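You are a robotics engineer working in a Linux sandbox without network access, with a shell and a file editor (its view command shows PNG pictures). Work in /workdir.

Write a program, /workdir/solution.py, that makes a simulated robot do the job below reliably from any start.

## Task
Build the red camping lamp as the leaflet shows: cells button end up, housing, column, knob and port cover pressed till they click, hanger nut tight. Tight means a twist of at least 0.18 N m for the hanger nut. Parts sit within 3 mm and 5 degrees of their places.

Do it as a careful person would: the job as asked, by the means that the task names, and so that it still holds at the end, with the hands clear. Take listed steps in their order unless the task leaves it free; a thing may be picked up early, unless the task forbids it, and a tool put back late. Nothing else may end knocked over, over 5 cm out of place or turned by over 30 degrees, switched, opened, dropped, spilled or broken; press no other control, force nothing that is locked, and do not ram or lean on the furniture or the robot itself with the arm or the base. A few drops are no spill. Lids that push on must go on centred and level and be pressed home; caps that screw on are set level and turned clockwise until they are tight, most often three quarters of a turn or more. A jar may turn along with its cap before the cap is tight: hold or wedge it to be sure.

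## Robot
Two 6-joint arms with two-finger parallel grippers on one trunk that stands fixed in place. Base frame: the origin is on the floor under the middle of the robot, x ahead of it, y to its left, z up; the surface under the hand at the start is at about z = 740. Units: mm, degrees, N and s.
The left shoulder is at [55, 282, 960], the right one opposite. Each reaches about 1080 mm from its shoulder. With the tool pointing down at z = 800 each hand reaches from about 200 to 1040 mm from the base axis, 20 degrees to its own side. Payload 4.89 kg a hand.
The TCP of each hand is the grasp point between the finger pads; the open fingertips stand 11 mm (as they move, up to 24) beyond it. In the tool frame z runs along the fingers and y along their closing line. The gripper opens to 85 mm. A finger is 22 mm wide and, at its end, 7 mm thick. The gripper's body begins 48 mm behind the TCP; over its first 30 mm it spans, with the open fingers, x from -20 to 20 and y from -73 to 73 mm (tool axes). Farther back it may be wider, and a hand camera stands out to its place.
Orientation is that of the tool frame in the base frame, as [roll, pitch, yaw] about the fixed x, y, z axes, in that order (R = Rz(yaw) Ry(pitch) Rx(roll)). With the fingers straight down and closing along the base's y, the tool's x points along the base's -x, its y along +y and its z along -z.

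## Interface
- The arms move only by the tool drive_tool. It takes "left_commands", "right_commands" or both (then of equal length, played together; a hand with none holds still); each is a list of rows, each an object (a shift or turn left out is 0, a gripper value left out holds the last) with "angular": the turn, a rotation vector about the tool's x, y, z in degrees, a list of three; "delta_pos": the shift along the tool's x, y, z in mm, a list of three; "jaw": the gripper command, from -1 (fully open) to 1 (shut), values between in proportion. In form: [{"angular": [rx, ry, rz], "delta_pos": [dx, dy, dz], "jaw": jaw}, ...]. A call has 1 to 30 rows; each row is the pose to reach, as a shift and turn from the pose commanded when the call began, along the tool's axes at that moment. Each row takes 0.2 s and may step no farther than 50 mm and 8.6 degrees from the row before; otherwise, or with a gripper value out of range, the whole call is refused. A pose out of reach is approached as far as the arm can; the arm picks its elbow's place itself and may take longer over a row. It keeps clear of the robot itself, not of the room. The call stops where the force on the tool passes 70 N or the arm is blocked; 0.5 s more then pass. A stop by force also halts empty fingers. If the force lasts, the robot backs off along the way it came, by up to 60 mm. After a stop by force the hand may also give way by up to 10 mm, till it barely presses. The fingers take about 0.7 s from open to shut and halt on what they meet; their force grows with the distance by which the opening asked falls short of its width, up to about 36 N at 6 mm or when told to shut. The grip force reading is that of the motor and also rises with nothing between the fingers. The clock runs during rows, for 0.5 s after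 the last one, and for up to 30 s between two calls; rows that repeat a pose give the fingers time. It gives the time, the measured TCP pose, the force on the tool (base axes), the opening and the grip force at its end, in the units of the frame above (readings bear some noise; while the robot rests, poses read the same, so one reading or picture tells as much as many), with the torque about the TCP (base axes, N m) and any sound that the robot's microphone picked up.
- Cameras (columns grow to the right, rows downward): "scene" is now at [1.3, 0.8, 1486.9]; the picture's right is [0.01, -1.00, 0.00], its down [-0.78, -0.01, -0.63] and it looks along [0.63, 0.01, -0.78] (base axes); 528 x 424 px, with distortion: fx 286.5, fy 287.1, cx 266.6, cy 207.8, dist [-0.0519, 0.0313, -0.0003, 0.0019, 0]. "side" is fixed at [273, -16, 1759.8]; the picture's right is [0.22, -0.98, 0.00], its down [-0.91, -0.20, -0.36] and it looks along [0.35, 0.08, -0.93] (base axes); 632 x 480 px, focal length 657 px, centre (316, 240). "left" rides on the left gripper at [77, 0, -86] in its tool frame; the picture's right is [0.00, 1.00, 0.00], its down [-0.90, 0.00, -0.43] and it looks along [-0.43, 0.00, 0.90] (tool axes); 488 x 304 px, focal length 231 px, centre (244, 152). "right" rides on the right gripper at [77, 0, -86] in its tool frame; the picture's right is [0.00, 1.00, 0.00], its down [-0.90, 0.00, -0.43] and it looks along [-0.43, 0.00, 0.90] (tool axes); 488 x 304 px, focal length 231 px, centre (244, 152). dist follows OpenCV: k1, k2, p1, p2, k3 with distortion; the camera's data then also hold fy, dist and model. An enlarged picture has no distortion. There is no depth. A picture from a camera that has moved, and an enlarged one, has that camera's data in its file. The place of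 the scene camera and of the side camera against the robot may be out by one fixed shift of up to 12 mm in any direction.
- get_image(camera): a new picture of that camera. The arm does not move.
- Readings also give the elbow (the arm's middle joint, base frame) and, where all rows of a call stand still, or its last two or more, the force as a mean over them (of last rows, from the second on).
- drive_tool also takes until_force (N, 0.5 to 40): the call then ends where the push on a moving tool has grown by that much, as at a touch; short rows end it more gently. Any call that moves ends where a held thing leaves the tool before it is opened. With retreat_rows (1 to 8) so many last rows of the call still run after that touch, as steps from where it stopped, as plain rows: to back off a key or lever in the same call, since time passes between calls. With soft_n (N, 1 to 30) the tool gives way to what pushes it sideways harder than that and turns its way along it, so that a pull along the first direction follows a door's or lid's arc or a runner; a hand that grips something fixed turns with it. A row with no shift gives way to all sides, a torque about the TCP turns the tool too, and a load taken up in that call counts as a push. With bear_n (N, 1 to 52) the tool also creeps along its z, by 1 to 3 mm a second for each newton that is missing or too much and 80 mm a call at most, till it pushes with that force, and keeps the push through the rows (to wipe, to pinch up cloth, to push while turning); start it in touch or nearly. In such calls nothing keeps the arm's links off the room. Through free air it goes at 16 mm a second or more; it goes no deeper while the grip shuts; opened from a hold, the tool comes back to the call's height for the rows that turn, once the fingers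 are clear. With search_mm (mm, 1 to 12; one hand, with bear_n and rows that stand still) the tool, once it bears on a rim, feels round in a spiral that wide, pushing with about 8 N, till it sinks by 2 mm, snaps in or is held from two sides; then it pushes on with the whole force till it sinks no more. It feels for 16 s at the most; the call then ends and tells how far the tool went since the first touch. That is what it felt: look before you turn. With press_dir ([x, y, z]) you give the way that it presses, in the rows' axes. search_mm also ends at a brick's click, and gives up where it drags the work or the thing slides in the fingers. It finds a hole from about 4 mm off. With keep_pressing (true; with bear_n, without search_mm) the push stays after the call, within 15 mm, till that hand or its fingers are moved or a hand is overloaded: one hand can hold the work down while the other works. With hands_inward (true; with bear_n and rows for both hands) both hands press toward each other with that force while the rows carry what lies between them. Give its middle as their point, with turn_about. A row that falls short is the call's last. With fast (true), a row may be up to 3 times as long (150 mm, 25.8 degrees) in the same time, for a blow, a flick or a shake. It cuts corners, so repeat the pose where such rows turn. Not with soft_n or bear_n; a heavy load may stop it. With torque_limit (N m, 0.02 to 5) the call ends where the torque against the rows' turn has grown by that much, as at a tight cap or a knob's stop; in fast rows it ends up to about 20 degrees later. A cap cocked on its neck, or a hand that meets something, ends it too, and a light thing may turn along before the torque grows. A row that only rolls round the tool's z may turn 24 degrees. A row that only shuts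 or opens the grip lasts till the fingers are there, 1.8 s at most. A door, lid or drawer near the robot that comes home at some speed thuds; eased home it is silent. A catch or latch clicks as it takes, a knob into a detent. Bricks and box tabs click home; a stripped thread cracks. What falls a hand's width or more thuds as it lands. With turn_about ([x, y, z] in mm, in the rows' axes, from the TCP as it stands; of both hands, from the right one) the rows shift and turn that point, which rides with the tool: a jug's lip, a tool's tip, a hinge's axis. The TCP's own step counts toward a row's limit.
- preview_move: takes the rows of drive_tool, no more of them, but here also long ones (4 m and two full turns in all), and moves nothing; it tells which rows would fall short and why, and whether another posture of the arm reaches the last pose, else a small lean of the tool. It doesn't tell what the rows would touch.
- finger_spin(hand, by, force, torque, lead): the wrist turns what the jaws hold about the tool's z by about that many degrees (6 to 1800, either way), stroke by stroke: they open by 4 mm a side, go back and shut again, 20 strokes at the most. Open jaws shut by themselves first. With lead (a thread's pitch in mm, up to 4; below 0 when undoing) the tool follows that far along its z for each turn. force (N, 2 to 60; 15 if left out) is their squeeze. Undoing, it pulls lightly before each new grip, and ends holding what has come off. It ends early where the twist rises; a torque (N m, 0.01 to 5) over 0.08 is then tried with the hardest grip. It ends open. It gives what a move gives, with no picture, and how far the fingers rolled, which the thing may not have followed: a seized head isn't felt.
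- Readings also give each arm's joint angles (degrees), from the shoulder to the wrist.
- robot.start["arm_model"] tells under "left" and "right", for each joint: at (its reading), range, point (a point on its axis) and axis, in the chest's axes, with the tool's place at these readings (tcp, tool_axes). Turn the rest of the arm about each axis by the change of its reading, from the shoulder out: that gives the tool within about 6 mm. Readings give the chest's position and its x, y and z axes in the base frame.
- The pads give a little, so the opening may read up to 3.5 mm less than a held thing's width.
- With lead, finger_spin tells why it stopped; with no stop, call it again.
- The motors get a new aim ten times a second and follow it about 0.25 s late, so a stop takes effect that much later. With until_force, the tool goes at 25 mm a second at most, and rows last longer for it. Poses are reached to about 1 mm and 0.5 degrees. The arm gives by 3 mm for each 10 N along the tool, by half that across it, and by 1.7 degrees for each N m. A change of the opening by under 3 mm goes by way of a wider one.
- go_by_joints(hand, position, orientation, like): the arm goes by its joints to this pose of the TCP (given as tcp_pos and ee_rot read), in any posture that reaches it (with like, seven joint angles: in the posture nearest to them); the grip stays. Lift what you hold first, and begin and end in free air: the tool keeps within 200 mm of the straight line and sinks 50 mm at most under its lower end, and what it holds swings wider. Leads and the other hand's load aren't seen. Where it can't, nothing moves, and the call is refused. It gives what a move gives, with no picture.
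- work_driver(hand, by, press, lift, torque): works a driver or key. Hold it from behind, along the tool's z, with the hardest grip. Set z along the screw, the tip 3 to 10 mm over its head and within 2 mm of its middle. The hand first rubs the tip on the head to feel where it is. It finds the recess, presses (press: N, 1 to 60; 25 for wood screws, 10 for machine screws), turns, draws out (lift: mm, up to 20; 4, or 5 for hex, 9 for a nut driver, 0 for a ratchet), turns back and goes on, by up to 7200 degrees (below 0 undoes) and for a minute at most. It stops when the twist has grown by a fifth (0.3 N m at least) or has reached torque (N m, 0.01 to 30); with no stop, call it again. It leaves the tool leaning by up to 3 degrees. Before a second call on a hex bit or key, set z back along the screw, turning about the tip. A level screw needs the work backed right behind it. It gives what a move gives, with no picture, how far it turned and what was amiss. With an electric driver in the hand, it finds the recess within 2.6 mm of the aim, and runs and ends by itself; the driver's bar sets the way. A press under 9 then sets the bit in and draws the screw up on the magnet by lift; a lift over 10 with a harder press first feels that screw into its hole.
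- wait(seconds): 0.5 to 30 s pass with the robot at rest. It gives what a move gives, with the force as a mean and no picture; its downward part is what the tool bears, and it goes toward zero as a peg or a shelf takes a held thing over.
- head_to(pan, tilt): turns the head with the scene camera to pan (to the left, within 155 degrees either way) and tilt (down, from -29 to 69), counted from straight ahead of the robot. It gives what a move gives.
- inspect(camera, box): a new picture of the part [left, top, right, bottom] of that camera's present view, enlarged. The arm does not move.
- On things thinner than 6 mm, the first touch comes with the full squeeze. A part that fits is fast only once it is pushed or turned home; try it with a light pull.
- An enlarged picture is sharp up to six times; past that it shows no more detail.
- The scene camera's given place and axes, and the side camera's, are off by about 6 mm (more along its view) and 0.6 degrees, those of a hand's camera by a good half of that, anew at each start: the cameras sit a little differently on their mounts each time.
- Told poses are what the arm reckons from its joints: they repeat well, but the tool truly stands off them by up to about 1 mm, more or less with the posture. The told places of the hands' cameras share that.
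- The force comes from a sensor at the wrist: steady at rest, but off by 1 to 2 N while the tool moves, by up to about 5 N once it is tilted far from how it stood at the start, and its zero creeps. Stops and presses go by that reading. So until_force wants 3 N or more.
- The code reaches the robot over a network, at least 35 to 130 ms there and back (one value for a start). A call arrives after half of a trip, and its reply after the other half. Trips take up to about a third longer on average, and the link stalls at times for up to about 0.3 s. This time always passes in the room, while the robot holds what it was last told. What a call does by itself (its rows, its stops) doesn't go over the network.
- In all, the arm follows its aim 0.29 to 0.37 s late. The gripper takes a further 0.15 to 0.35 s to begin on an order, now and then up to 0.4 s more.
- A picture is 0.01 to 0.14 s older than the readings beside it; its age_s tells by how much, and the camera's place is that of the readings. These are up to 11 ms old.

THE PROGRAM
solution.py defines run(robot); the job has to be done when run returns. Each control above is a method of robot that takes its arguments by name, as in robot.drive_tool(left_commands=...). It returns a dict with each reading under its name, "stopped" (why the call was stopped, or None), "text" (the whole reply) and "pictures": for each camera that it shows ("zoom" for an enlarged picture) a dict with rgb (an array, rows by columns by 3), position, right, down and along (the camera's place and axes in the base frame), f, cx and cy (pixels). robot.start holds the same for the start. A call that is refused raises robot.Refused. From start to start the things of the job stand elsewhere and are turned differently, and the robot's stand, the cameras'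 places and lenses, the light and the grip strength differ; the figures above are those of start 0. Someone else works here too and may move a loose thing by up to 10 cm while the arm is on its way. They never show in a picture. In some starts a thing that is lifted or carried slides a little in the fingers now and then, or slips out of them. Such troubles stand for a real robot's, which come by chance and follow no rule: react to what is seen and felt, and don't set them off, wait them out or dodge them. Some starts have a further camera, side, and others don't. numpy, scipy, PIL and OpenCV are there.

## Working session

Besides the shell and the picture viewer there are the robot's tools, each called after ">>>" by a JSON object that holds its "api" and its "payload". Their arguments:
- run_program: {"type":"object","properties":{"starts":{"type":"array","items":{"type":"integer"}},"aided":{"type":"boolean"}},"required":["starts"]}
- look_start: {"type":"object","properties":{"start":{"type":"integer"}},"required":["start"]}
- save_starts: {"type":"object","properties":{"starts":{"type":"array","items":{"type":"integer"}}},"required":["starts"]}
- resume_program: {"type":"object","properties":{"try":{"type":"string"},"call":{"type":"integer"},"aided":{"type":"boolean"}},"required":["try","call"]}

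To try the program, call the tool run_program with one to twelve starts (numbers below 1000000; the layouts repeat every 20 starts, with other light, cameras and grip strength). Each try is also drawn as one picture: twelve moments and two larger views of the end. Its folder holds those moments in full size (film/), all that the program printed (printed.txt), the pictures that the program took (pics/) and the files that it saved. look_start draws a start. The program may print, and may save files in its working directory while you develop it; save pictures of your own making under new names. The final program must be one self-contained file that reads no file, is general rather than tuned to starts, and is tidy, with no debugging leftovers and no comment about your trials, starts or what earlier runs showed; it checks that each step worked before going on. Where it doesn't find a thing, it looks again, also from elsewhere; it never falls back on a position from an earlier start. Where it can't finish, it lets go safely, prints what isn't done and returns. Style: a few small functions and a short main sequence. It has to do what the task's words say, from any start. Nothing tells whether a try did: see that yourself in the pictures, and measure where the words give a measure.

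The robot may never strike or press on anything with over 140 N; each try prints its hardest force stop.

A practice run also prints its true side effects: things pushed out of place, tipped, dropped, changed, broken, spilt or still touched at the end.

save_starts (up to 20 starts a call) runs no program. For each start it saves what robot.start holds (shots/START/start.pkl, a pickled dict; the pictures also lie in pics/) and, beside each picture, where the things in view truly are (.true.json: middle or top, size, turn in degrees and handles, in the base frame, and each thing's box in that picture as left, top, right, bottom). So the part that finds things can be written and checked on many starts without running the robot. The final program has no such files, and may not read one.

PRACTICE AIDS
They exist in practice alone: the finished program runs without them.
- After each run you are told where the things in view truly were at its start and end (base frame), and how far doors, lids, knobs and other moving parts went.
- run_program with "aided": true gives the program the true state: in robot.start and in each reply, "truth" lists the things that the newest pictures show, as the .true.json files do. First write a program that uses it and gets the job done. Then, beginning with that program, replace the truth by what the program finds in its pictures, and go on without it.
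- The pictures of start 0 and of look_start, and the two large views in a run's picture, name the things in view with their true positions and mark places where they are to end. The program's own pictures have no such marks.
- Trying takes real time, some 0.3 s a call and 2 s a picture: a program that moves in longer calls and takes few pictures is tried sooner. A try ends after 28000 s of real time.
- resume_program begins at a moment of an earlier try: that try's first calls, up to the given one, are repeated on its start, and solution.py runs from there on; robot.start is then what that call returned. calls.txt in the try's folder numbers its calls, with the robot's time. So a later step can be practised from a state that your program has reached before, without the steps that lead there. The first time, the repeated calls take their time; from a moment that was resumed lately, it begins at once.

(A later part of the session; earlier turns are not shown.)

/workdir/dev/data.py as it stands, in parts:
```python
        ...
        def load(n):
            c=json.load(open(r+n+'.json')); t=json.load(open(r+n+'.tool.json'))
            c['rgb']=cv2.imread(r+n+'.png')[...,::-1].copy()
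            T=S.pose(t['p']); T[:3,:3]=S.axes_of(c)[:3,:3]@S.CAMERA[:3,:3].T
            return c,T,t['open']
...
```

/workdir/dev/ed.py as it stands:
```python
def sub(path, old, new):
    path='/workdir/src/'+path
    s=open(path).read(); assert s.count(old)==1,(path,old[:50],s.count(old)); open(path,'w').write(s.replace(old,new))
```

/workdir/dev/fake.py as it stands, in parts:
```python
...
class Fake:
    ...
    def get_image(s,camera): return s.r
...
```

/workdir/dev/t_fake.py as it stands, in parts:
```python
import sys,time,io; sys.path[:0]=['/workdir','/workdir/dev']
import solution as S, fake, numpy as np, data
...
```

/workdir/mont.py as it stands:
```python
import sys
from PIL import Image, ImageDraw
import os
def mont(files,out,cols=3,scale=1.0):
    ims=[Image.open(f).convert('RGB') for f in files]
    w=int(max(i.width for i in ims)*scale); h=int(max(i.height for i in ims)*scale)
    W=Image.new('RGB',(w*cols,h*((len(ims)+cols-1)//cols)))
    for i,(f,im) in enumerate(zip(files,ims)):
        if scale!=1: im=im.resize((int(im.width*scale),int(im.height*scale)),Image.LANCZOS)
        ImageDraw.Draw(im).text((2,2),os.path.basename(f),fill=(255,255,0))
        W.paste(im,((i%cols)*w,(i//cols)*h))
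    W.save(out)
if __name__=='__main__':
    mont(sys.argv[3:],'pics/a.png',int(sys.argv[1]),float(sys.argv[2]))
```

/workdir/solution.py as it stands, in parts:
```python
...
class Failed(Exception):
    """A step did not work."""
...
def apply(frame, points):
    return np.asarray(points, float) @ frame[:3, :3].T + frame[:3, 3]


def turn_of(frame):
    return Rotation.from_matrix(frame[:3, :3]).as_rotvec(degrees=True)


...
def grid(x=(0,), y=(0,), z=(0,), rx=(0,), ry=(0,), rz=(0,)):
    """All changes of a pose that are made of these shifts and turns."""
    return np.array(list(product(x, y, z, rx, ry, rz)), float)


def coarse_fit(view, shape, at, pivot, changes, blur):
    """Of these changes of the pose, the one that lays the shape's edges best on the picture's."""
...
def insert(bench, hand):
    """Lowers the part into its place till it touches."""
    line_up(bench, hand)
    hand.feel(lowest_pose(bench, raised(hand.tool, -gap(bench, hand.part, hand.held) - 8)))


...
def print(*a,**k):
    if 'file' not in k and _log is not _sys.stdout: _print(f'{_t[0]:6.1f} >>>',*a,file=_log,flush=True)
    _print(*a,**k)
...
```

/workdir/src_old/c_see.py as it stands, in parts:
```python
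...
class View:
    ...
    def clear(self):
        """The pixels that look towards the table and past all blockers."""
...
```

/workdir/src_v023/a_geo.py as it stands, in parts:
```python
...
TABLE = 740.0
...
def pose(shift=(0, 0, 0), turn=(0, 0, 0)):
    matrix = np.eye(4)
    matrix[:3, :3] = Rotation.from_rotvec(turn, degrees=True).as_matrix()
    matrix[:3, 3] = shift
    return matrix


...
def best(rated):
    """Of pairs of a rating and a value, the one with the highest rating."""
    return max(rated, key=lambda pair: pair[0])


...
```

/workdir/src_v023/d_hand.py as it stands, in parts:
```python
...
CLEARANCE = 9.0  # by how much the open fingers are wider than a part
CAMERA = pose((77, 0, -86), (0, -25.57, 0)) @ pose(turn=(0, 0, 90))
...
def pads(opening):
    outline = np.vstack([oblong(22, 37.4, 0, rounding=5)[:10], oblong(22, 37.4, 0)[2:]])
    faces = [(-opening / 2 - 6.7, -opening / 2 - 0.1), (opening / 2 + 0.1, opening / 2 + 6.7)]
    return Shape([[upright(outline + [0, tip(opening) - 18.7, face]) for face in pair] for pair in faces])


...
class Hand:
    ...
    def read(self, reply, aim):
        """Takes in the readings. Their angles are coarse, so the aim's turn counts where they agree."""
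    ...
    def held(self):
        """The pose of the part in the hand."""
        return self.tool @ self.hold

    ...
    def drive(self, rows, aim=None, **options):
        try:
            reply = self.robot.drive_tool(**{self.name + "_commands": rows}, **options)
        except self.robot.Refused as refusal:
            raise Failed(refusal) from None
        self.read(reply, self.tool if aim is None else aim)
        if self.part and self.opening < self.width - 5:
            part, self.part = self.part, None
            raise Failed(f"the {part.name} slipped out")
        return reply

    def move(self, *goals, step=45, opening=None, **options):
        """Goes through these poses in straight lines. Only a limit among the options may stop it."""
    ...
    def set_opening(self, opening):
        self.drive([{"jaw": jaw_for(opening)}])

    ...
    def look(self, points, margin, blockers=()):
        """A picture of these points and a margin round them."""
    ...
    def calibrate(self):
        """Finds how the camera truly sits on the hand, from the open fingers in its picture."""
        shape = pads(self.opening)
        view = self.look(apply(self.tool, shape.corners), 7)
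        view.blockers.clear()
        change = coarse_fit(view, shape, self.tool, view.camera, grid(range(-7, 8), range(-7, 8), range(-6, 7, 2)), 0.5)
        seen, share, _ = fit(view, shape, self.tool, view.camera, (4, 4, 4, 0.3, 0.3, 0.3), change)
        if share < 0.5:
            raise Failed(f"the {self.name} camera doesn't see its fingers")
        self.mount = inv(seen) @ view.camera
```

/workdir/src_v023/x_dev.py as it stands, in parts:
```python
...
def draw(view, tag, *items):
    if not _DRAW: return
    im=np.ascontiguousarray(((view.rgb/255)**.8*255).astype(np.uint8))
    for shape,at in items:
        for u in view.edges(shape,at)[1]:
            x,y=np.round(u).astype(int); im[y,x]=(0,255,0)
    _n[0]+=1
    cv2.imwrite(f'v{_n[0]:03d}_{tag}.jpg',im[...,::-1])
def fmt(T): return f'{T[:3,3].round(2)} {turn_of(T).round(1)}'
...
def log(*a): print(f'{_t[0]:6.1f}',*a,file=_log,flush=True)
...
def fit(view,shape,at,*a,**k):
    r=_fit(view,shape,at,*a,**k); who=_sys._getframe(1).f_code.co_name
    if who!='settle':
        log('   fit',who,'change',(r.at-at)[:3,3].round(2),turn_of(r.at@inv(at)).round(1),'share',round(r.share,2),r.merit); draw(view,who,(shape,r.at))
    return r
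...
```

View /workdir/pics/a.png

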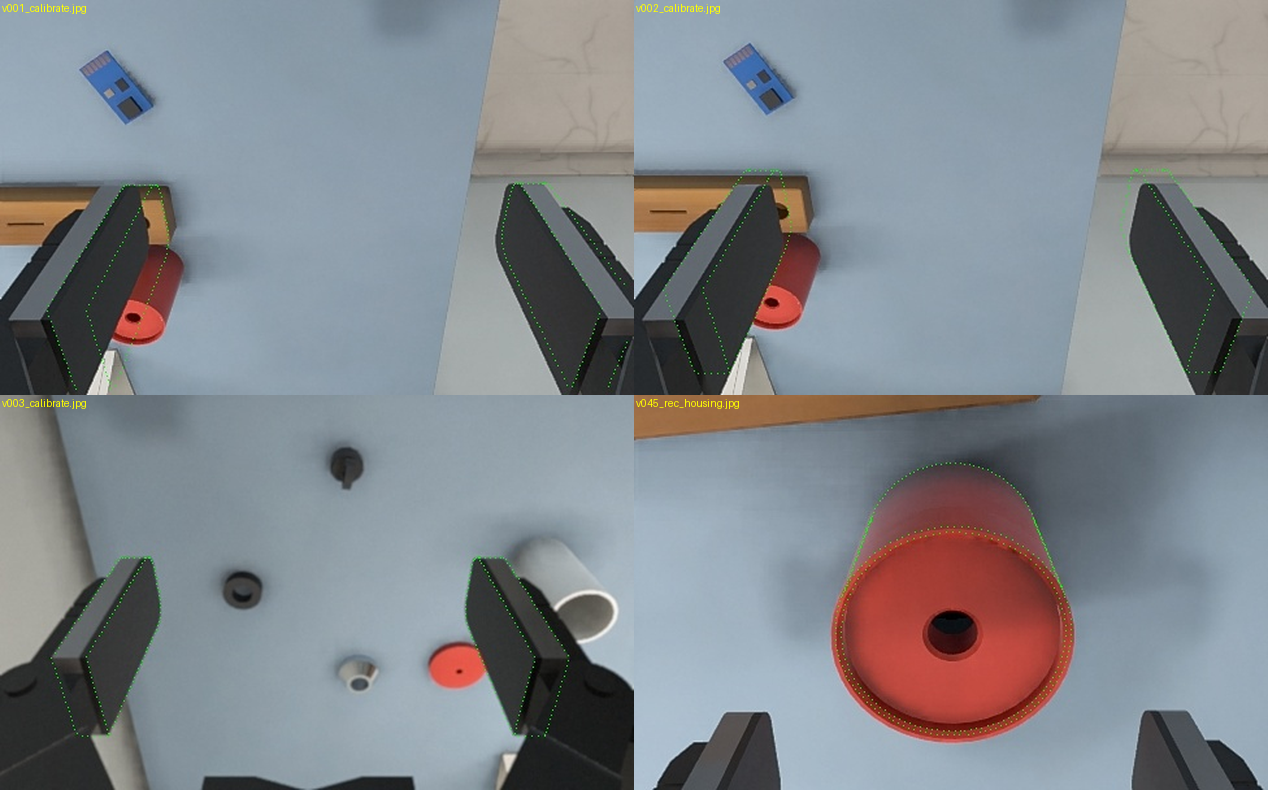

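>>> {"api": "save_starts", "payload": {"starts": [100,101,102,103,104,105,106,107,108,109,110,111,112,113,114,115,116,117,118,119]}}

```text
shots/100: start.pkl, pics/000_scene.true.json, pics/000_right.true.json, pics/000_left.true.json, pics/000_side.true.json
shots/101: start.pkl, pics/000_scene.true.json, pics/000_right.true.json, pics/000_left.true.json, pics/000_side.true.json
shots/102: start.pkl, pics/000_scene.true.json, pics/000_right.true.json, pics/000_left.true.json, pics/000_side.true.json
shots/103: start.pkl, pics/000_scene.true.json, pics/000_right.true.json, pics/000_left.true.json, pics/000_side.true.json
shots/104: start.pkl, pics/000_scene.true.json, pics/000_right.true.json, pics/000_left.true.json, pics/000_side.true.json
shots/105: start.pkl, pics/000_scene.true.json, pics/000_right.true.json, pics/000_left.true.json, pics/000_side.true.json
shots/106: start.pkl, pics/000_scene.true.json, pics/000_right.true.json, pics/000_left.true.json, pics/000_side.true.json
shots/107: start.pkl, pics/000_scene.true.json, pics/000_right.true.json, pics/000_left.true.json, pics/000_side.true.json
shots/108: start.pkl, pics/000_scene.true.json, pics/000_right.true.json, pics/000_left.true.json, pics/000_side.true.json
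shots/109: start.pkl, pics/000_scene.true.json, pics/000_right.true.json, pics/000_left.true.json, pics/000_side.true.json
shots/110: start.pkl, pics/000_scene.true.json, pics/000_right.true.json, pics/000_left.true.json, pics/000_side.true.json
shots/111: start.pkl, pics/000_scene.true.json, pics/000_right.true.json, pics/000_left.true.json, pics/000_side.true.json
shots/112: start.pkl, pics/000_scene.true.json, pics/000_right.true.json, pics/000_left.true.json, pics/000_side.true.json
shots/113: start.pkl, pics/000_scene.true.json, pics/000_right.true.json, pics/000_left.true.json, pics/000_side.true.json
shots/114: start.pkl, pics/000_scene.true.json, pics/000_right.true.json, pics/000_left.true.json, pics/000_side.true.json
shots/115: start.pkl, pics/000_scene.true.json, pics/000_right.true.json, pics/000_left.true.json, pics/000_side.true.json
shots/116: start.pkl, pics/000_scene.true.json, pics/000_right.true.json, pics/000_left.true.json, pics/000_side.true.json
shots/117: start.pkl, pics/000_scene.true.json, pics/000_right.true.json, pics/000_left.true.json, pics/000_side.true.json
shots/118: start.pkl, pics/000_scene.true.json, pics/000_right.true.json, pics/000_left.true.json, pics/000_side.true.json
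shots/119: start.pkl, pics/000_scene.true.json, pics/000_right.true.json, pics/000_left.true.json, pics/000_side.true.json
```

>>> {"api": "save_starts", "payload": {"starts": [120,121,122,123,124,125,126,127,128,129,130,131,132,133,134,135,136,137,138,64]}}

```text
shots/120: start.pkl, pics/000_scene.true.json, pics/000_right.true.json, pics/000_left.true.json, pics/000_side.true.json
shots/121: start.pkl, pics/000_scene.true.json, pics/000_right.true.json, pics/000_left.true.json, pics/000_side.true.json
shots/122: start.pkl, pics/000_scene.true.json, pics/000_right.true.json, pics/000_left.true.json, pics/000_side.true.json
shots/123: start.pkl, pics/000_scene.true.json, pics/000_right.true.json, pics/000_left.true.json, pics/000_side.true.json
shots/124: start.pkl, pics/000_scene.true.json, pics/000_right.true.json, pics/000_left.true.json, pics/000_side.true.json
shots/125: start.pkl, pics/000_scene.true.json, pics/000_right.true.json, pics/000_left.true.json, pics/000_side.true.json
shots/126: start.pkl, pics/000_scene.true.json, pics/000_right.true.json, pics/000_left.true.json, pics/000_side.true.json
shots/127: start.pkl, pics/000_scene.true.json, pics/000_right.true.json, pics/000_left.true.json, pics/000_side.true.json
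shots/128: start.pkl, pics/000_scene.true.json, pics/000_right.true.json, pics/000_left.true.json, pics/000_side.true.json
shots/129: start.pkl, pics/000_scene.true.json, pics/000_right.true.json, pics/000_left.true.json, pics/000_side.true.json
shots/130: start.pkl, pics/000_scene.true.json, pics/000_right.true.json, pics/000_left.true.json, pics/000_side.true.json
shots/131: start.pkl, pics/000_scene.true.json, pics/000_right.true.json, pics/000_left.true.json, pics/000_side.true.json
shots/132: start.pkl, pics/000_scene.true.json, pics/000_right.true.json, pics/000_left.true.json, pics/000_side.true.json
shots/133: start.pkl, pics/000_scene.true.json, pics/000_right.true.json, pics/000_left.true.json, pics/000_side.true.json
shots/134: start.pkl, pics/000_scene.true.json, pics/000_right.true.json, pics/000_left.true.json, pics/000_side.true.json
shots/135: start.pkl, pics/000_scene.true.json, pics/000_right.true.json, pics/000_left.true.json, pics/000_side.true.json
shots/136: start.pkl, pics/000_scene.true.json, pics/000_right.true.json, pics/000_left.true.json, pics/000_side.true.json
shots/137: start.pkl, pics/000_scene.true.json, pics/000_right.true.json, pics/000_left.true.json, pics/000_side.true.json
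shots/138: start.pkl, pics/000_scene.true.json, pics/000_right.true.json, pics/000_left.true.json, pics/000_side.true.json
shots/64: start.pkl, pics/000_scene.true.json, pics/000_right.true.json, pics/000_left.true.json, pics/000_side.true.json
```

```bash
cd /workdir && cat > /tmp/e.py <<'EOF'
import sys; sys.path.insert(0,'/workdir/dev')
from ed import sub
s=open('/workdir/src/d_hand.py').read()
old=s[s.index("        shape = pads(self.opening)\n        view = self.look(apply(self.tool, shape.corners), 7)"):]
sub('d_hand.py',old,'''        shape, self.mount = pads(self.opening), CAMERA
        for reach in (12, 2):
            view = self.look(apply(self.tool, shape.corners), reach + 3)
            view.blockers.clear()
            shifts = np.arange(-reach, reach + 1)
            change = coarse_fit(view, shape, self.tool, view.camera, grid(shifts, shifts, 1.7 * shifts), 0.5)
            seen, share, _ = fit(view, shape, self.tool, view.camera, (4, 4, 4, 0.3, 0.3, 0.3), change)
            self.mount = inv(seen) @ view.camera
        if share < 0.65:
            raise Failed(f"the {self.name} camera doesn't see its fingers")

''')
EOF
python3 /tmp/e.py && ./mk.sh final && cat > dev/t_cal.py <<'EOF'
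import sys,pickle,glob,time; sys.path[:0]=['/workdir']
import solution as S, numpy as np, cv2
np.set_printoptions(suppress=True,linewidth=200)
out=[]
_fit=S.fit; sh=[]
def fit(*a,**k):
    r=_fit(*a,**k); sh.append(round(r.share,2)); return r
S.fit=fit
class R:
    def __init__(s,k): s.start=pickle.load(open(f'/workdir/shots/{k}/start.pkl','rb'))
    def inspect(s,camera,box):
        p=dict(s.start['pictures'][camera]); l,t,r,b=box; z=min(488/(r-l),304/(b-t))
        cx,cy=(l+r)/2,(t+b)/2
        M=np.array([[z,0,244-z*cx+(z-1)/2],[0,z,152-z*cy+(z-1)/2]])
        p['rgb']=cv2.warpAffine(p['rgb'],M,(488,304),flags=cv2.INTER_CUBIC,borderMode=cv2.BORDER_REPLICATE); p['f']*=z; p['cx']=244+z*(244-cx); p['cy']=152+z*(152-cy)
        return dict(pictures=dict(zoom=p))
for k in [*range(20),64,*range(100,139)]:
    r=R(k); line=f'{k:4d}'
    for n in('left','right'):
        h=S.Hand(r,n); sh.clear()
        try: h.calibrate()
        except S.Failed: pass
        d=S.inv(S.CAMERA)@h.mount; out.append([*d[:3,3],*S.turn_of(d),sh[-1]]); line+=f'  {n[0]} {d[:3,3].round(1)} {sh}'
    if min(out[-1][-1],out[-2][-1])<.72 or np.abs(np.array(out[-2:])[:,:3]).max()>9: print(line)
o=np.array(out); print('mean',o.mean(0).round(2),'std',o.std(0).round(2),'max',np.abs(o).max(0).round(1),np.percentile(o[:,-1],[0,5,25,50]))
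EOF
time python3 dev/t_cal.py
```

```text
   6  l [ 2.3 -0.8 -1.7] [np.float64(0.82), np.float64(0.84)]  r [-0.3  2.7 -4.3] [np.float64(0.61), np.float64(0.56)]
  64  l [-0.7 -1.2 10.3] [np.float64(0.87), np.float64(0.87)]  r [ 1.4  2.5 -5.8] [np.float64(0.75), np.float64(0.72)]
 102  l [-0.1  1.8 -5.9] [np.float64(0.85), np.float64(0.85)]  r [-0.9 -2.8  9.3] [np.float64(0.85), np.float64(0.86)]
 119  l [ 0.9  4.2 -6.6] [np.float64(0.4), np.float64(0.38)]  r [-2.1  3.8  4.2] [np.float64(0.83), np.float64(0.82)]
 130  l [-3.2 -0.8 -0.1] [np.float64(0.86), np.float64(0.86)]  r [-1.2 -2.2  9.5] [np.float64(0.85), np.float64(0.86)]
 133  l [ 2.1 -1.8 -0.9] [np.float64(0.73), np.float64(0.69)]  r [ 1.2  2.  -1.6] [np.float64(0.79), np.float64(0.78)]
mean [-0.19  0.6  -0.77  0.2   0.04  0.03  0.82] std [1.95 2.03 4.35 0.17 0.22 0.21 0.07] max [ 5.9  5.  10.3  0.6  0.6  0.7  0.9] [0.38   0.73   0.7875 0.84  ]
real	0m23.957s
user	0m23.306s
sys	0m3.050s
```

```bash
cd /workdir && python3 mont.py 2 1 shots/6/pics/000_right.png shots/119/pics/000_left.png shots/133/pics/000_left.png shots/64/pics/000_right.png
```

```text
(no output)
```

View /workdir/pics/a.png

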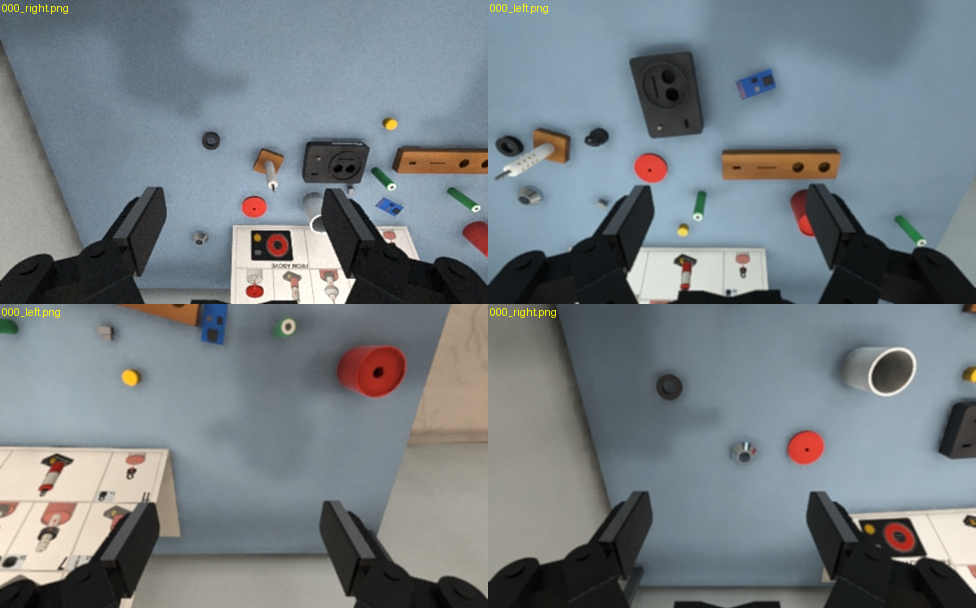

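```bash
cd /workdir && cat > /tmp/e.py <<'EOF'
import sys; sys.path.insert(0,'/workdir/dev')
from ed import sub
s=open('/workdir/src/d_hand.py').read()
old=s[s.index("        shape, self.mount = pads(self.opening), CAMERA"):]
sub('d_hand.py',old,'''        shape, self.mount = pads(self.opening), CAMERA
        for reach in (9, 1):
            view = self.look(apply(self.tool, shape.corners), reach + 5)
            view.blockers.clear()
            shifts = range(-reach, reach + 1)
            changes = [coarse_fit(view, shape, self.tool, view.camera, grid(shifts, shifts, [2 * z]), 0.5) for z in shifts]
            fits = [fit(view, shape, self.tool, view.camera, (4, 4, 4, 0.3, 0.3, 0.3), change) for change in changes]
            share, seen = best((found.share, found.at) for found in fits)
            self.mount = inv(seen) @ view.camera
        if share < 0.65:
            raise Failed(f"the {self.name} camera doesn't see its fingers")

''')
EOF
python3 /tmp/e.py && ./mk.sh final && sed -i 's/out.append(\[\*d\[:3,3\],\*S.turn_of(d),sh\[-1\]\]); line+=.*/out.append([*d[:3,3],*S.turn_of(d),max(sh[-3:])]); line+=f"  {n[0]} {d[:3,3].round(1)} {max(sh[:-3])} {max(sh[-3:])}"/' dev/t_cal.py && time python3 dev/t_cal.py
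```

```text
  64  l [-0.7 -1.3 10.3] 0.87 0.87  r [ 1.4  2.5 -5.8] 0.75 0.72
 102  l [-0.1  1.8 -5.9] 0.85 0.84  r [-0.9 -2.8  9.4] 0.86 0.84
 130  l [-3.2 -0.9 -0.1] 0.87 0.86  r [-1.3 -2.2  9.5] 0.85 0.86
 133  l [ 2.2 -1.9 -0.8] 0.72 0.7  r [ 1.1  2.  -1.7] 0.79 0.79
mean [-0.19  0.59 -0.78  0.2   0.04  0.01  0.82] std [1.94 2.01 4.37 0.18 0.22 0.2  0.05] max [ 5.9  5.  10.3  0.6  0.6  0.5  0.9] [0.7    0.7395 0.79   0.835 ]
real	0m39.205s
user	0m35.882s
sys	0m3.973s
```

```bash
cd /workdir && sed -i 's/if share < 0.65:/if share < 0.6:/' src/d_hand.py && python3 - <<'EOF'
s=open('/workdir/src/x_dev.py').read()
s=s.replace("    if who!='settle':","    if who not in('settle','calibrate','<listcomp>'):")
s+='''_cal=Hand.calibrate
def _c(self):
    try: _cal(self)
    finally:
        log('   calibrate',self.name,fmt(inv(CAMERA)@self.mount))
Hand.calibrate=_c
'''
open('/workdir/src/x_dev.py','w').write(s)
EOF
dev/mis.sh 023_start65 7 2 | cut -c1-200; echo; dev/mis.sh 023_start75 9 2 | cut -c1-200; python3 dev/sum.py 023_start65 023_start69 023_start70 023_start75 023_start77
```

```text
 112.8 l set_opening {} [ 565.6 -246.5 817.6] roll -17 F [ 0.1 -0.2 -0.4] Mz 0.01 w 26.8 
 114.1 l move {} [ 565.3 -246. 848. ] err [-0.3 0.5 -5.7] roll -17 F [ 0.3 -0.6 -0.7] Mz 0.01 w 26.8 
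 114.1 fit mount change [-0.66 0.09 1.02] [ 0.3 0.2 -0.1] share 0.93 224
 114.1 plan board right set_down w 30.0 d 5.5 lean 35 cost 7.4 at [763. -5. 746.]
 125.7 recognise board [756.23 23.75 740.69] [ -11.5 114.5 -127.1] off [-0.6 1.6 -0.2] 0.9 329
 131.1 r move {'until_force': 4} [764.1 -12.4 766.3] err [0.4 0.7 0. ] roll -68 F [-0.3 0.7 2.1] Mz -0.04 w 38.8 
 132.4 r set_opening {} [764.1 -13.5 766.4] roll -68 F [-0.1 0.9 2.5] Mz -0.05 w 30.0 
 134.0 >>> Mishap: the board slipped out.
 135.0 r move {} [765.3 -14.3 803.3] err [ 337.3 383.6 -189. ] roll -68 F [0.7 1.3 0.7] Mz -0.09 w 0.0 STOP3 the held thing left the tool; the commanded pose is now the measured one
 135.0 survey leafl[906 -28] base[ 562 -237] stand[604 247] colum[598 7] diffu[ 647 -454] housi[479 387] hood[ 567 -122] board[762 -4]! nut[ 578 -405] ring[678 -57] knob[679 41] cone[471 45] cover[ 67
 135.0 >>> Mishap: STOP3 the held thing left the tool; the commanded pose is now the measured one.
 139.8 r move {} [ 426.6 -398.4 992.6] err [-1.5 -0.4 0.3] roll -28 F [-0.4 -0.2 0.4] Mz -0.01 w 0.0 
 168.8 r move {} [ 758.7 -130.2 1041. ] err [-1.3 -0.2 1. ] roll 12 F [-0.3 -0.6 0.4] Mz 0.0 w 85.1 
--
 447.3 fit check_lamp change [ 0. -0.01 -0.08] [ 0. -0. -0.] share 0.73 224
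 447.3 pressed cone gap 16.8
 448.9 l set_opening {} [ 578.5 -243.9 878.7] roll -2 F [ 0.4 -0.2 -0.3] Mz 0.01 w 50.0 
 450.6 fit mount change [0.41 0.45 1.1 ] [ 0.1 -0.1 -0. ] share 0.98 458
 450.6 plan diffuser right set_down w 52.0 d 23.1 lean 10 cost -0.7 at [ 647. -453. 777.]
 455.6 l move {} [396.9 429.6 998.6] err [-3.1 -0.4 -1.4] roll 25 F [ 0.8 0. -0.7] Mz 0.02 w 50.0 
 459.9 recognise diffuser [ 631.04 -475.48 766.01] [ 36.2 105.4 105.4] off [-16.4 -22.1 26. ] 0.05 -165
 459.9 >>> Mishap: the diffuser is not where it was.
 474.9 l move {} [ 761.7 130.1 1041.4] err [1.7 0.1 1.4] roll -12 F [ 0.7 0. -0.4] Mz 0.0 w 85.1 
 496.4 survey leafl[905 -28] base[ 562 -237] stand[605 247] diffu[ 700 -462] hood[ 566 -122] nut[ 579 -404] stand[597 8]

 377.9 pressed diffuser gap 0.0
 379.7 r set_opening {} [624.3 35. 900.1] roll 7 F [-0.4 0.3 0.5] Mz 0.02 w 60.8 
 381.5 r move {} [623.9 34.8 955.9] err [-0.4 -0.2 -4.6] roll 7 F [ 0.3 0.4 -0.4] Mz 0.0 w 60.8 
 381.5 fit mount change [ 0.29 -0.45 0.29] [-0.3 0.3 -0.2] share 0.98 332
 381.5 plan hood right set_down w 58.0 d 6.5 lean 10 cost -0.3 at [ 728. -419. 746.]
 385.7 recognise hood [ 728.65 -417.59 740.81] [-0. -0. 0.] off [0.4 1.7 0.8] 0.86 347
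 389.1 r move {'until_force': 4} [ 725.8 -416.9 762.6] err [ 0.3 -0.2 0.2] roll 4 F [0. 0.4 1.2] Mz -0.01 w 66.9 
 391.2 r set_opening {} [ 725.7 -417. 762.8] roll 4 F [0. 0.4 1. ] Mz -0.02 w 57.9 
 398.1 r move {} [457.5 57.4 897.5] err [-0.5 -0.3 2.5] roll -8 F [-0.2 0.9 0.1] Mz -0.01 w 46.7 heard: thud
 398.1 >>> Mishap: the hood slipped out.
 399.1 r move {} [457.9 57.1 907.3] err [ 57.9 487.1 -92.7] roll -8 F [ 0.1 0.9 -0.3] Mz -0.01 w 0.0 STOP2 the held thing left the tool; the commanded pose is now the measured one
 399.1 survey leafl[916 1] base[631 51] stand[605 244] hood[ 729 -418] nut[593 -96] stand[ 645 -163]
 399.1 >>> Mishap: STOP2 the held thing left the tool; the commanded pose is now the measured one.
 435.1 survey leafl[919 0] base[630 52] stand[604 245] hood[457 61] nut[592 -97] stand[ 645 -164]
 449.4 l move {} [ 631.1 52.8 1033.6] err [0.7 1.1 1.8] roll 24 F [-0.1 0.6 0. ] Mz 0.0 w 84.8 
first cell   rec 0.84 _lamp 0.82 _hold 0.58 err 0.78 mount 0.90 m_mm 1.58 m_deg 0.64 | gap -0.2 0.7 
second cell  rec 0.80 _lamp 0.82 _hold 0.83 err 0.45 mount 0.92 m_mm 1.78 m_deg 0.59 | gap -0.3 0.3 
board        rec 0.79 _lamp 0.22 _hold 0.66 _over 0.63 _lamp 0.73 err 0.52 mount 0.83 m_mm 1.57 m_deg 2.82 | gap -0.4 0.3 
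port cover   rec 0.92 _lamp 0.69 _hold 0.77 err 0.82 mount 0.85 m_mm 0.96 m_deg 0.36 | gap -0.2 1.6 m m m m p10
knob         rec 0.91 _lamp 0.69 _hold 0.94 err 0.76 mount 0.94 m_mm 2.19 m_deg 0.85 | gap 0.5 1.9 m m p10 m m
housing      rec 0.83 _lamp 0.75 _hold 0.77 err 0.87 mount 0.78 m_mm 1.18 m_deg 0.51 | gap -0.5 -0.1 m m m m m
column       rec 0.67 _lamp 0.80 _hold 0.61 err 0.85 mount 0.69 m_mm 2.37 m_deg 0.79 | gap -1.4 -0.7 m m m p10 m
ring         rec 0.85 _hold 0.59 _lamp 0.71 err 0.62 mount 0.81 m_mm 0.95 m_deg 3.31 | gap 24.7 26.4 
cone         rec 0.79 _hold 0.94 _lamp 0.68 err 0.57 mount 0.98 m_mm 1.36 m_deg 0.49 | gap 16.0 17.0 
diffuser     rec 0.05 _hold 0.87 _lamp 0.72 err 0.32 mount 0.97 m_mm 0.61 m_deg 0.54 | gap -0.2 0.2 
hood         rec 0.83 _hold 0.85 _lamp 0.73 err 0.74 mount 0.85 m_mm 1.14 m_deg 0.83 _lamp 0.14 | gap -0.9 0.6 
nut          rec 0.73 _hold 0.75 _lamp 0.63 err 0.84 mount 0.79 m_mm 2.28 m_deg 1.28 | gap -1.2 0.6 m30
```

```bash
cd /workdir && cat dev/sum.py; grep -n -B3 -A3 -E "check_lamp.*share 0\.(22|14)" runs/023_*/log.txt | cut -c1-200; grep -h -A5 "plan board.*set_down" runs/02[0-3]_*/log.txt | cut -c1-170
```

```text
import sys,re,numpy as np
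def nums(s): return [float(x) for x in re.findall(r'-?\d+\.?\d*(?:e[-+]?\d+)?',s)]
rows={}
for r in sys.argv[1:]:
    cur=None; d={}
    for l in open(f'runs/{r}/log.txt'):
        l=l[7:].strip()
        if l.startswith('plan'): cur=re.match(r'plan (.*?) (left|right)',l).group(1); d=rows.setdefault(cur,{})
        elif cur is None: continue
        elif l.startswith('recognise') and 'base' not in l: d.setdefault('rec',[]).append(nums(l)[-2])
        elif l.startswith('fit'):
            w=l.split()[1]; n=nums(l)
            d.setdefault(w,[]).append(n[6])
            if w=='mount': d.setdefault('m_mm',[]).append(-np.linalg.norm(n[:3])); d.setdefault('m_deg',[]).append(-np.linalg.norm(n[3:6]))
        elif l.startswith('lined'): n=nums(l); d.setdefault('err',[]).append(-np.hypot(n[1],n[2]))
        elif l.startswith('pressed'): d.setdefault('gap',[]).append(nums(l)[-1])
        elif 'snap' in l: d.setdefault('snap',[]).append(l.split()[1][0]+(re.search(r"bear_n': (\d+)",l) or [0,''])[1])
for k,d in rows.items():
    print(f'{k:12s}',' '.join(f"{w[-5:]} {abs(min(v)):.2f}" for w,v in d.items() if w not in('gap','snap')),'| gap',min(d.get('gap',[9])),max(d.get('gap',[9])),' '.join(d.get('snap',[])))
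 111.5   plan board left set_down w 55.9 lean 20 cost 0.9 at [606. 306. 746.]
 117.5    recognise board [577.96 311.03 740.86] [-60.1  71.9 -79.8] off [-0.7  0.9 -0. ] 0.9 450
 123.6       l move {'until_force': 4} [606.6 312.6 761.6] err [ 0.1 -0.  -0. ] roll -68 F [ 0.3  0.1 -0.1] Mz 0.01 w 65.1 
 125.7       l set_opening {} [606.3 312.7 762.7]  roll -68 F [ 0.2 -0.3  2.7] Mz -0.02 w 55.6 
 132.5       l move {} [673.8  79.5 897.5] err [-0.9 -0.7 -1.7] roll -18 F [-0.9  0.1  0.4] Mz -0.01 w 55.6 
 134.5       l move {} [685.9  38.7 798.1] err [-0.7 -0.4 15.4] roll -9 F [-1.2 -0.3  0.1] Mz -0.04 w 0.0 heard: thud | stopped in row 7 (left hand): the held thing left 
--
 118.5   plan board right set_down w 30.0 d 5.5 lean 35 cost 6.8 at [762.  -6. 746.]
 123.6       l move {} [ 398.   448.4 1000.9] err [-2.  -1.6  0.9] roll 28 F [ 0.4 -0.4 -0.1] Mz -0.02 w 28.1 
 124.6       l move {} [ 397.7  449.3 1000.7] err [-2.3 -0.7  0.7] roll 28 F [ 0.8 -0.3 -0.2] Mz -0.04 w 28.1 
 130.2       r move {} [764.6 -16.  891.2] err [ 0.9 -0.5  1.8] roll -68 F [-1.3  1.4  0.1] Mz 0.12 w 39.1 
 131.3       r move {} [764.7 -16.2 855. ] err [ 1.  -0.7  1.9] roll -69 F [-1.   1.8  0.5] Mz 0.06 w 39.1 
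 131.3    recognise board [756.21  22.37 741.03] [ -11.6  114.4 -127.1] off [0.3 1.1 0.1] 0.92 340
--
 111.5   plan board left set_down w 30.0 d 4.3 lean 20 cost 3.8 at [907. 270. 746.]
 117.6    recognise board [935.33 255.71 740.68] [-75.4 -44.3  49.2] off [ 3.8 -0.7 -0.2] 0.89 393
 123.5       l move {'until_force': 4} [884.3 283.9 766.5] err [ 0.3 -0.4  0.2] roll 30 F [-0.9 -0.7  0.3] Mz 0.06 w 38.7 
 125.0       l set_opening {} [884.3 283.9 766.6]  roll 30 F [-0.5 -0.8  0.8] Mz 0.06 w 30.1 
 131.8       l move {} [432.2 156.1 787.2] err [-1.1  1.5  0.6] roll 12 F [-0.3 -0.6  0.5] Mz 0.04 w 30.1 
 132.7       l move {} [432.4 156.2 787.2] err [-0.9  1.6  0.6] roll 13 F [-0.5 -0.7  0.3] Mz 0.05 w 30.1 
--
 114.3   plan board left set_down w 14.0 d 3.2 lean 0 cost 5.2 at [857. 176. 746.]
 117.3    recognise board [851.03 147.05 740.87] [-83.5  10.9 -12.1] off [ 1.5 -1.6 -0. ] 0.95 400
 123.3       l move {'until_force': 4} [863.9 196.3 772.4] err [-0.2  0.1  0.5] roll 98 F [ 0.3 -0.7 -0.1] Mz 0.07 w 23.2 
 124.6       l set_opening {} [864.  196.3 772.5]  roll 98 F [ 0.7 -0.7  0.2] Mz 0.06 w 14.0 
 132.3    fit check_hold change [-0.21 -0.33  1.85] [-0.4 -1.4 -0.3] share 0.82 174
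 132.3    fit check_hold change [-1.21 -0.07  2.78] [-0.4 -0.7 -0.4] share 0.93 232
--
 106.3   plan board left set_down w 14.0 d 3.2 lean 0 cost 6.4 at [606. 307. 746.]
 109.8    recognise board [577.96 311.3  740.93] [-60.1  71.8 -79.8] off [-0.5 -1.6  0. ] 0.83 266
 115.3       l move {'until_force': 4} [628.1 301.6 772.4] err [ 0.1 -0.7  0.4] roll 12 F [ 0.5 -0.2  0.3] Mz 0.02 w 22.8 
 116.5       l set_opening {} [628.2 301.6 771.4]  roll 12 F [ 0.6 -0.6 -0.1] Mz 0.02 w 14.0 
 121.8    fit check_hold change [-0.25 -0.5   0.22] [-0.   0.2 -0.2] share 0.81 254
 121.8    fit check_hold change [-0.27 -0.49  0.33] [-0.1  0.3 -0.3] share 0.82 263
--
 114.1   plan board right set_down w 30.0 d 5.5 lean 35 cost 7.4 at [763.  -5. 746.]
 125.7    recognise board [756.23  23.75 740.69] [ -11.5  114.5 -127.1] off [-0.6  1.6 -0.2] 0.9 329
 131.1       r move {'until_force': 4} [764.1 -12.4 766.3] err [0.4 0.7 0. ] roll -68 F [-0.3  0.7  2.1] Mz -0.04 w 38.8 
 132.4       r set_opening {} [764.1 -13.5 766.4]  roll -68 F [-0.1  0.9  2.5] Mz -0.05 w 30.0 
 134.0 >>> Mishap: the board slipped out.
 135.0       r move {} [765.3 -14.3 803.3] err [ 337.3  383.6 -189. ] roll -68 F [0.7 1.3 0.7] Mz -0.09 w 0.0 stopped in row 3 (right hand): the held thing left the tool;
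--
 188.5   plan board left set_down w 30.0 d 2.6 lean 20 cost 8.3 at [761.  -2. 746.]
 198.5       l move {} [761.2   6.4 855.1] err [1.3 0.1 2. ] roll 64 F [ 0.3  0.3 -0.4] Mz -0.02 w 39.1 
 198.5    recognise board [755.77  26.71 740.89] [  -9.7  115.5 -128.3] off [-1.1  0.7 -0. ] 0.79 235
 204.6       l move {'until_force': 4} [759.9   6.9 766.7] err [ 0.8 -0.1  0.2] roll 63 F [ 0.8  0.  -0.2] Mz -0.01 w 39.1 
 205.9       l set_opening {} [759.9   6.9 766.8]  roll 63 F [ 0.5  0.2 -0.3] Mz -0.02 w 30.0 
 211.8    fit check_hold change [0.19 1.03 0.45] [ 0.3 -0.6 -0.8] share 0.66 158
```

```bash
cd /workdir && cat dev/e6.py; echo ------; cat dev/e5.py | head -50; cat dev/c1.py | head -30; grep -h -B4 -A1 "cone slipped" runs/020_*/log.txt | cut -c1-200; head -12 runs/023_start75/calls.txt | cut -c1-150; nproc
```

```text
def run(robot):
    r=robot.wait(seconds=.5); robot.start.update(r)
    robot.start.setdefault('arm_model',{'right':{'point':[[60,-420,0]]},'left':{'point':[[60,420,0]]}})
    b=Bench(robot); h=b.hands[1]; nut=b.parts[-1]
    b.lamp.at=level((683.13,-24.57,740.4),-93)
    for p in b.parts[:-1]: p.at=b.lamp.at@pose(p.seat); b.add(p)
    h.mount=pose((1.05,1,-3.42),(0,.2,0))@CAMERA
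    h.part,h.width,h.hold=nut,28,pose([0.09,-0.01,26.07],[-127,-127.3,-0.2])
    try: mount(b,h,False)
    except Failed as e: print(e)
    b.park(h)
------
def twist(hand, angle, step, **options):
    rows = [{"angular": [0, 0, turned]} for turned in np.linspace(0, angle, int(abs(angle) / step) + 2)[1:]]
    return hand.drive(rows + rows[-1:], **options)

def run(robot):
    r=robot.wait(seconds=.5); robot.start.update(r)
    robot.start.setdefault('arm_model',{'right':{'point':[[60,-420,0]]}})
    h=Hand(robot,'right'); nut=parts_in_order()[-1]
    h.part,h.width,h.hold=nut,28,pose([0.09,-0.01,26.07],[-127,-127.3,-0.2])
    def rep(w): print(w,h.tool[:3,3].round(1),'foot',round(h.held[2,3]-740.4,1),'roll',round(h.posture(h.tool)[2]),'F',h.force,'Mz',h.reply[h.name+'_moment'][2],h.opening,'t',h.reply['t'],heard(h.reply)[:70])
    def tr():
        r=robot.get_image(camera='right'); print('   held yaw',round(heading(h.held[:,0])),[(t['name'],t['centre'],t['yaw']) for t in r['truth'] if t['name'] in('hanger nut','lamp base','red hood')])
    rep('start'); tr()
    twist(h,165-h.posture(h.tool)[2],23,bear_n=6); rep('first'); tr()
    eye=[grasp_at(nut,top_down((0,0,15.5),y)) for y in (0,180)]
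    print(eye[0].width)
    def regrip():
        at=h.held; h.part=None
        h.move(raised(h.tool,0.1))
        h.set_opening(max(34,h.opening+9)); rep(' open')
        g=cheapest(eye,lambda g:h.posture(at@g.tool)[2] if h.reaches(at@g.tool) else np.inf)
        up=raised(h.tool,(at@g.tool)[2,3]+1-h.tool[2,3])
        h.move(up,*h.swing(up,raised(at@g.tool,1))); rep(' back')
        h.take(nut,at,g.width); rep(' took')
    for k in range(16):
        regrip()
        if k==0: draw(h.look(apply(h.held,NUT.corners),15),'eye',(NUT,h.held))
        h.drive([{}]*4,bear_n=30); rep(' bear')
        twist(h,min(270,165-h.posture(h.tool)[2]),10,bear_n=30,torque_limit=.12); rep('turn')
        if k%4==0: tr()
        if h.reply['stopped']: break
    tr(); draw(h.look(apply(h.held,NUT.corners),15),'eye',(NUT,h.held))
    for k in range(10):
        twist(h,5,10,bear_n=30); rep('step')
        if abs(h.reply['right_moment'][2])>.45: break
    tr()
import sys; sys.path[:0]=['/workdir/dev','/workdir']
import data,numpy as np,cv2, solution as S
from PIL import Image
sets=data.sets()
SH={'lamp base':S.BASE,'green cell':S.CELL,'cooling ring':S.RING,'reflector cone':S.CONE,'white diffuser':S.DIFFUSER,'red hood':S.HOOD,'red housing':S.HOUSING,'yellow knob':S.KNOB,'port cover':S.COVER,'light column':S.COLUMN,'hanger nut':S.NUT,'circuit board':S.BOARD,
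 'cell stand':S.Shape([S.block(200,50,0,22)]),'column stand':S.Shape([S.block(50,50,0,16)]),'leaflet':S.Shape([(S.oblong(420,193,0),S.oblong(420,4,265))])}
def tpose(t):
    if t['name']=='circuit board': return S.level(t['centre'][:2]+[743.8],t['yaw']+180)@S.pose(turn=(-84,0,0))@S.pose((0,0,-28))
    if t['tilt']>45: return S.level(t['centre'],t['yaw'])@S.pose(turn=(t['tilt'],0,0))@S.pose((0,0,-8.5))
    return S.level(t['centre'][:2]+[t['foot_top_z'][0]],t['yaw'])
def sil(v,shape,at):
    m=np.zeros(v.rgb.shape[:2],np.uint8)
    for so in shape.solids: cv2.fillConvexPoly(m,cv2.convexHull((v.project(np.vstack(so),at)*16).round().astype(np.int32)),1,shift=4)
    return m
def feats(rgb):
    L=np.log(cv2.GaussianBlur(rgb,(0,0),1)+4)
    F=np.dstack([L[...,2]-L[...,0],L[...,1]-(L[...,0]+L[...,2])/2,L[...,1]])
    return F
if __name__=='__main__':
  st={}
  for s,d in sets.items():
    tabs=[]
    for p in d['views']:
        if p['tag']!='sv': continue
        v=S.View(p,p['camera']); F=feats(v.rgb)
        ms=[(t['name'],sil(v,SH[t['name']],tpose(t))) for t in d['truth']]+[('f',sil(v,S.fingers(85),p['tool']))]
        tot=sum(m for _,m in ms)
        free=cv2.dilate(tot,np.ones((7,7)))==0
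        free[:,:110]=free[:,-110:]=False; free[220:]=False
        if free.sum()<3000: continue
 388.0    recognise cone [ 617.73 -194.4   739.92] [ 0.  0. -0.] off [ 1.5  0.  -0.1] 0.88 385
 391.9       r move {'until_force': 4} [ 617.9 -194.3  763.8] err [0.2 0.1 0.1] roll -6 F [0.2 0.  0.4] Mz 0.02 w 50.8 
 393.9       r set_opening {} [ 617.9 -194.2  764. ]  roll -6 F [0.4 0.3 0.4] Mz 0.01 w 42.0 
 397.7       r move {} [ 634.4 -187.5  972.9] err [-188.7  -61.9    2.3] roll -6 F [-2.3 -0.6  1.7] Mz 0.01 w 0.0 stopped in row 8 (right hand): the held thing left the tool; the commanded pose is now
 397.7 >>> Mishap: the cone slipped out.
 400.9       r move {} [ 397.3 -450.1  997.4] err [-2.7 -0.1 -2.6] roll -28 F [0.3 0.5 0.1] Mz 0.0 w 0.0 
1 2.8 s drive_tool
2 2.9 s inspect
3 5.5 s drive_tool
4 5.6 s inspect
5 7.6 s drive_tool
6 7.7 s inspect
7 9.9 s drive_tool
8 9.9 s inspect
9 12.1 s drive_tool
10 12.2 s inspect
11 14.8 s drive_tool
12 14.9 s inspect
2
```

```bash
cd /workdir && cat > /tmp/e.py <<'EOF'
import sys; sys.path.insert(0,'/workdir/dev')
from ed import sub
sub('d_hand.py','''            part, self.part = self.part, None
''','''            part, self.part = self.part, None
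            self.set_opening(self.width + CLEARANCE)
''')
EOF
python3 /tmp/e.py; grep -n "TN" dev/c2.py | head -2; cat > dev/e8.py <<'EOF'
TN={'base':'lamp base','first cell':'green cell','second cell':'green cell','board':'circuit board','knob':'yellow knob','housing':'red housing','column':'light column','ring':'cooling ring','cone':'reflector cone','diffuser':'white diffuser','hood':'red hood','nut':'hanger nut'}
_drop={}
_cl=check_lamp
def check_lamp(b,h,reach):
    p=h.part
    seed=int(abs(h.robot.start['left_tcp_pos'][0])*10)
    if p and p.name not in _drop and b.parts.index(p)%__MOD__==(seed+__OFF__)%__MOD__:
        _drop[p.name]=1; rng=np.random.default_rng(seed+b.parts.index(p)+__OFF__*100); a=rng.uniform(0,6.28); d=rng.uniform(0,30)
        h.move(pose((d*np.cos(a),d*np.sin(a),0))@h.tool)
        z=h.held[2,3]-TABLE
        h.part=None; h.set_opening(h.opening+14); h.robot.wait(seconds=3)
        tr={}
        for c in('scene',h.name):
            for t in h.robot.get_image(camera=c)['truth']:
                if t['name']==TN.get(p.name,p.name): tr[tuple(t['centre'])]=t
        print('DROP',p.name,'from',round(z),'off',round(d),[(apply(inv(b.lamp.at),t['centre']).round().tolist(),'tilt',t['tilt'],'foot',round(t['foot_top_z'][0]-740)) for t in tr.values()])
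        draw(h.look(b.lamp.corners,40),'drop_'+p.name.split()[-1])
        raise Failed('dropped')
    _cl(b,h,reach)
EOF
./mk.sh dev/e8.py MOD=1 OFF=0
```

```text
6:TN={'base':'lamp base','first cell':'green cell','second cell':'green cell','board':'circuit board','knob':'yellow knob','housing':'red housing','column':'light column','ring':'cooling ring','cone':'reflector cone','diffuser':'white diffuser','hood':'red hood','nut':'hanger nut'}
23:        t=min((t for t in d['truth'] if t['name']==TN.get(th.name,th.name)),key=lambda t:norm(np.array(t['centre'])-mid))
```

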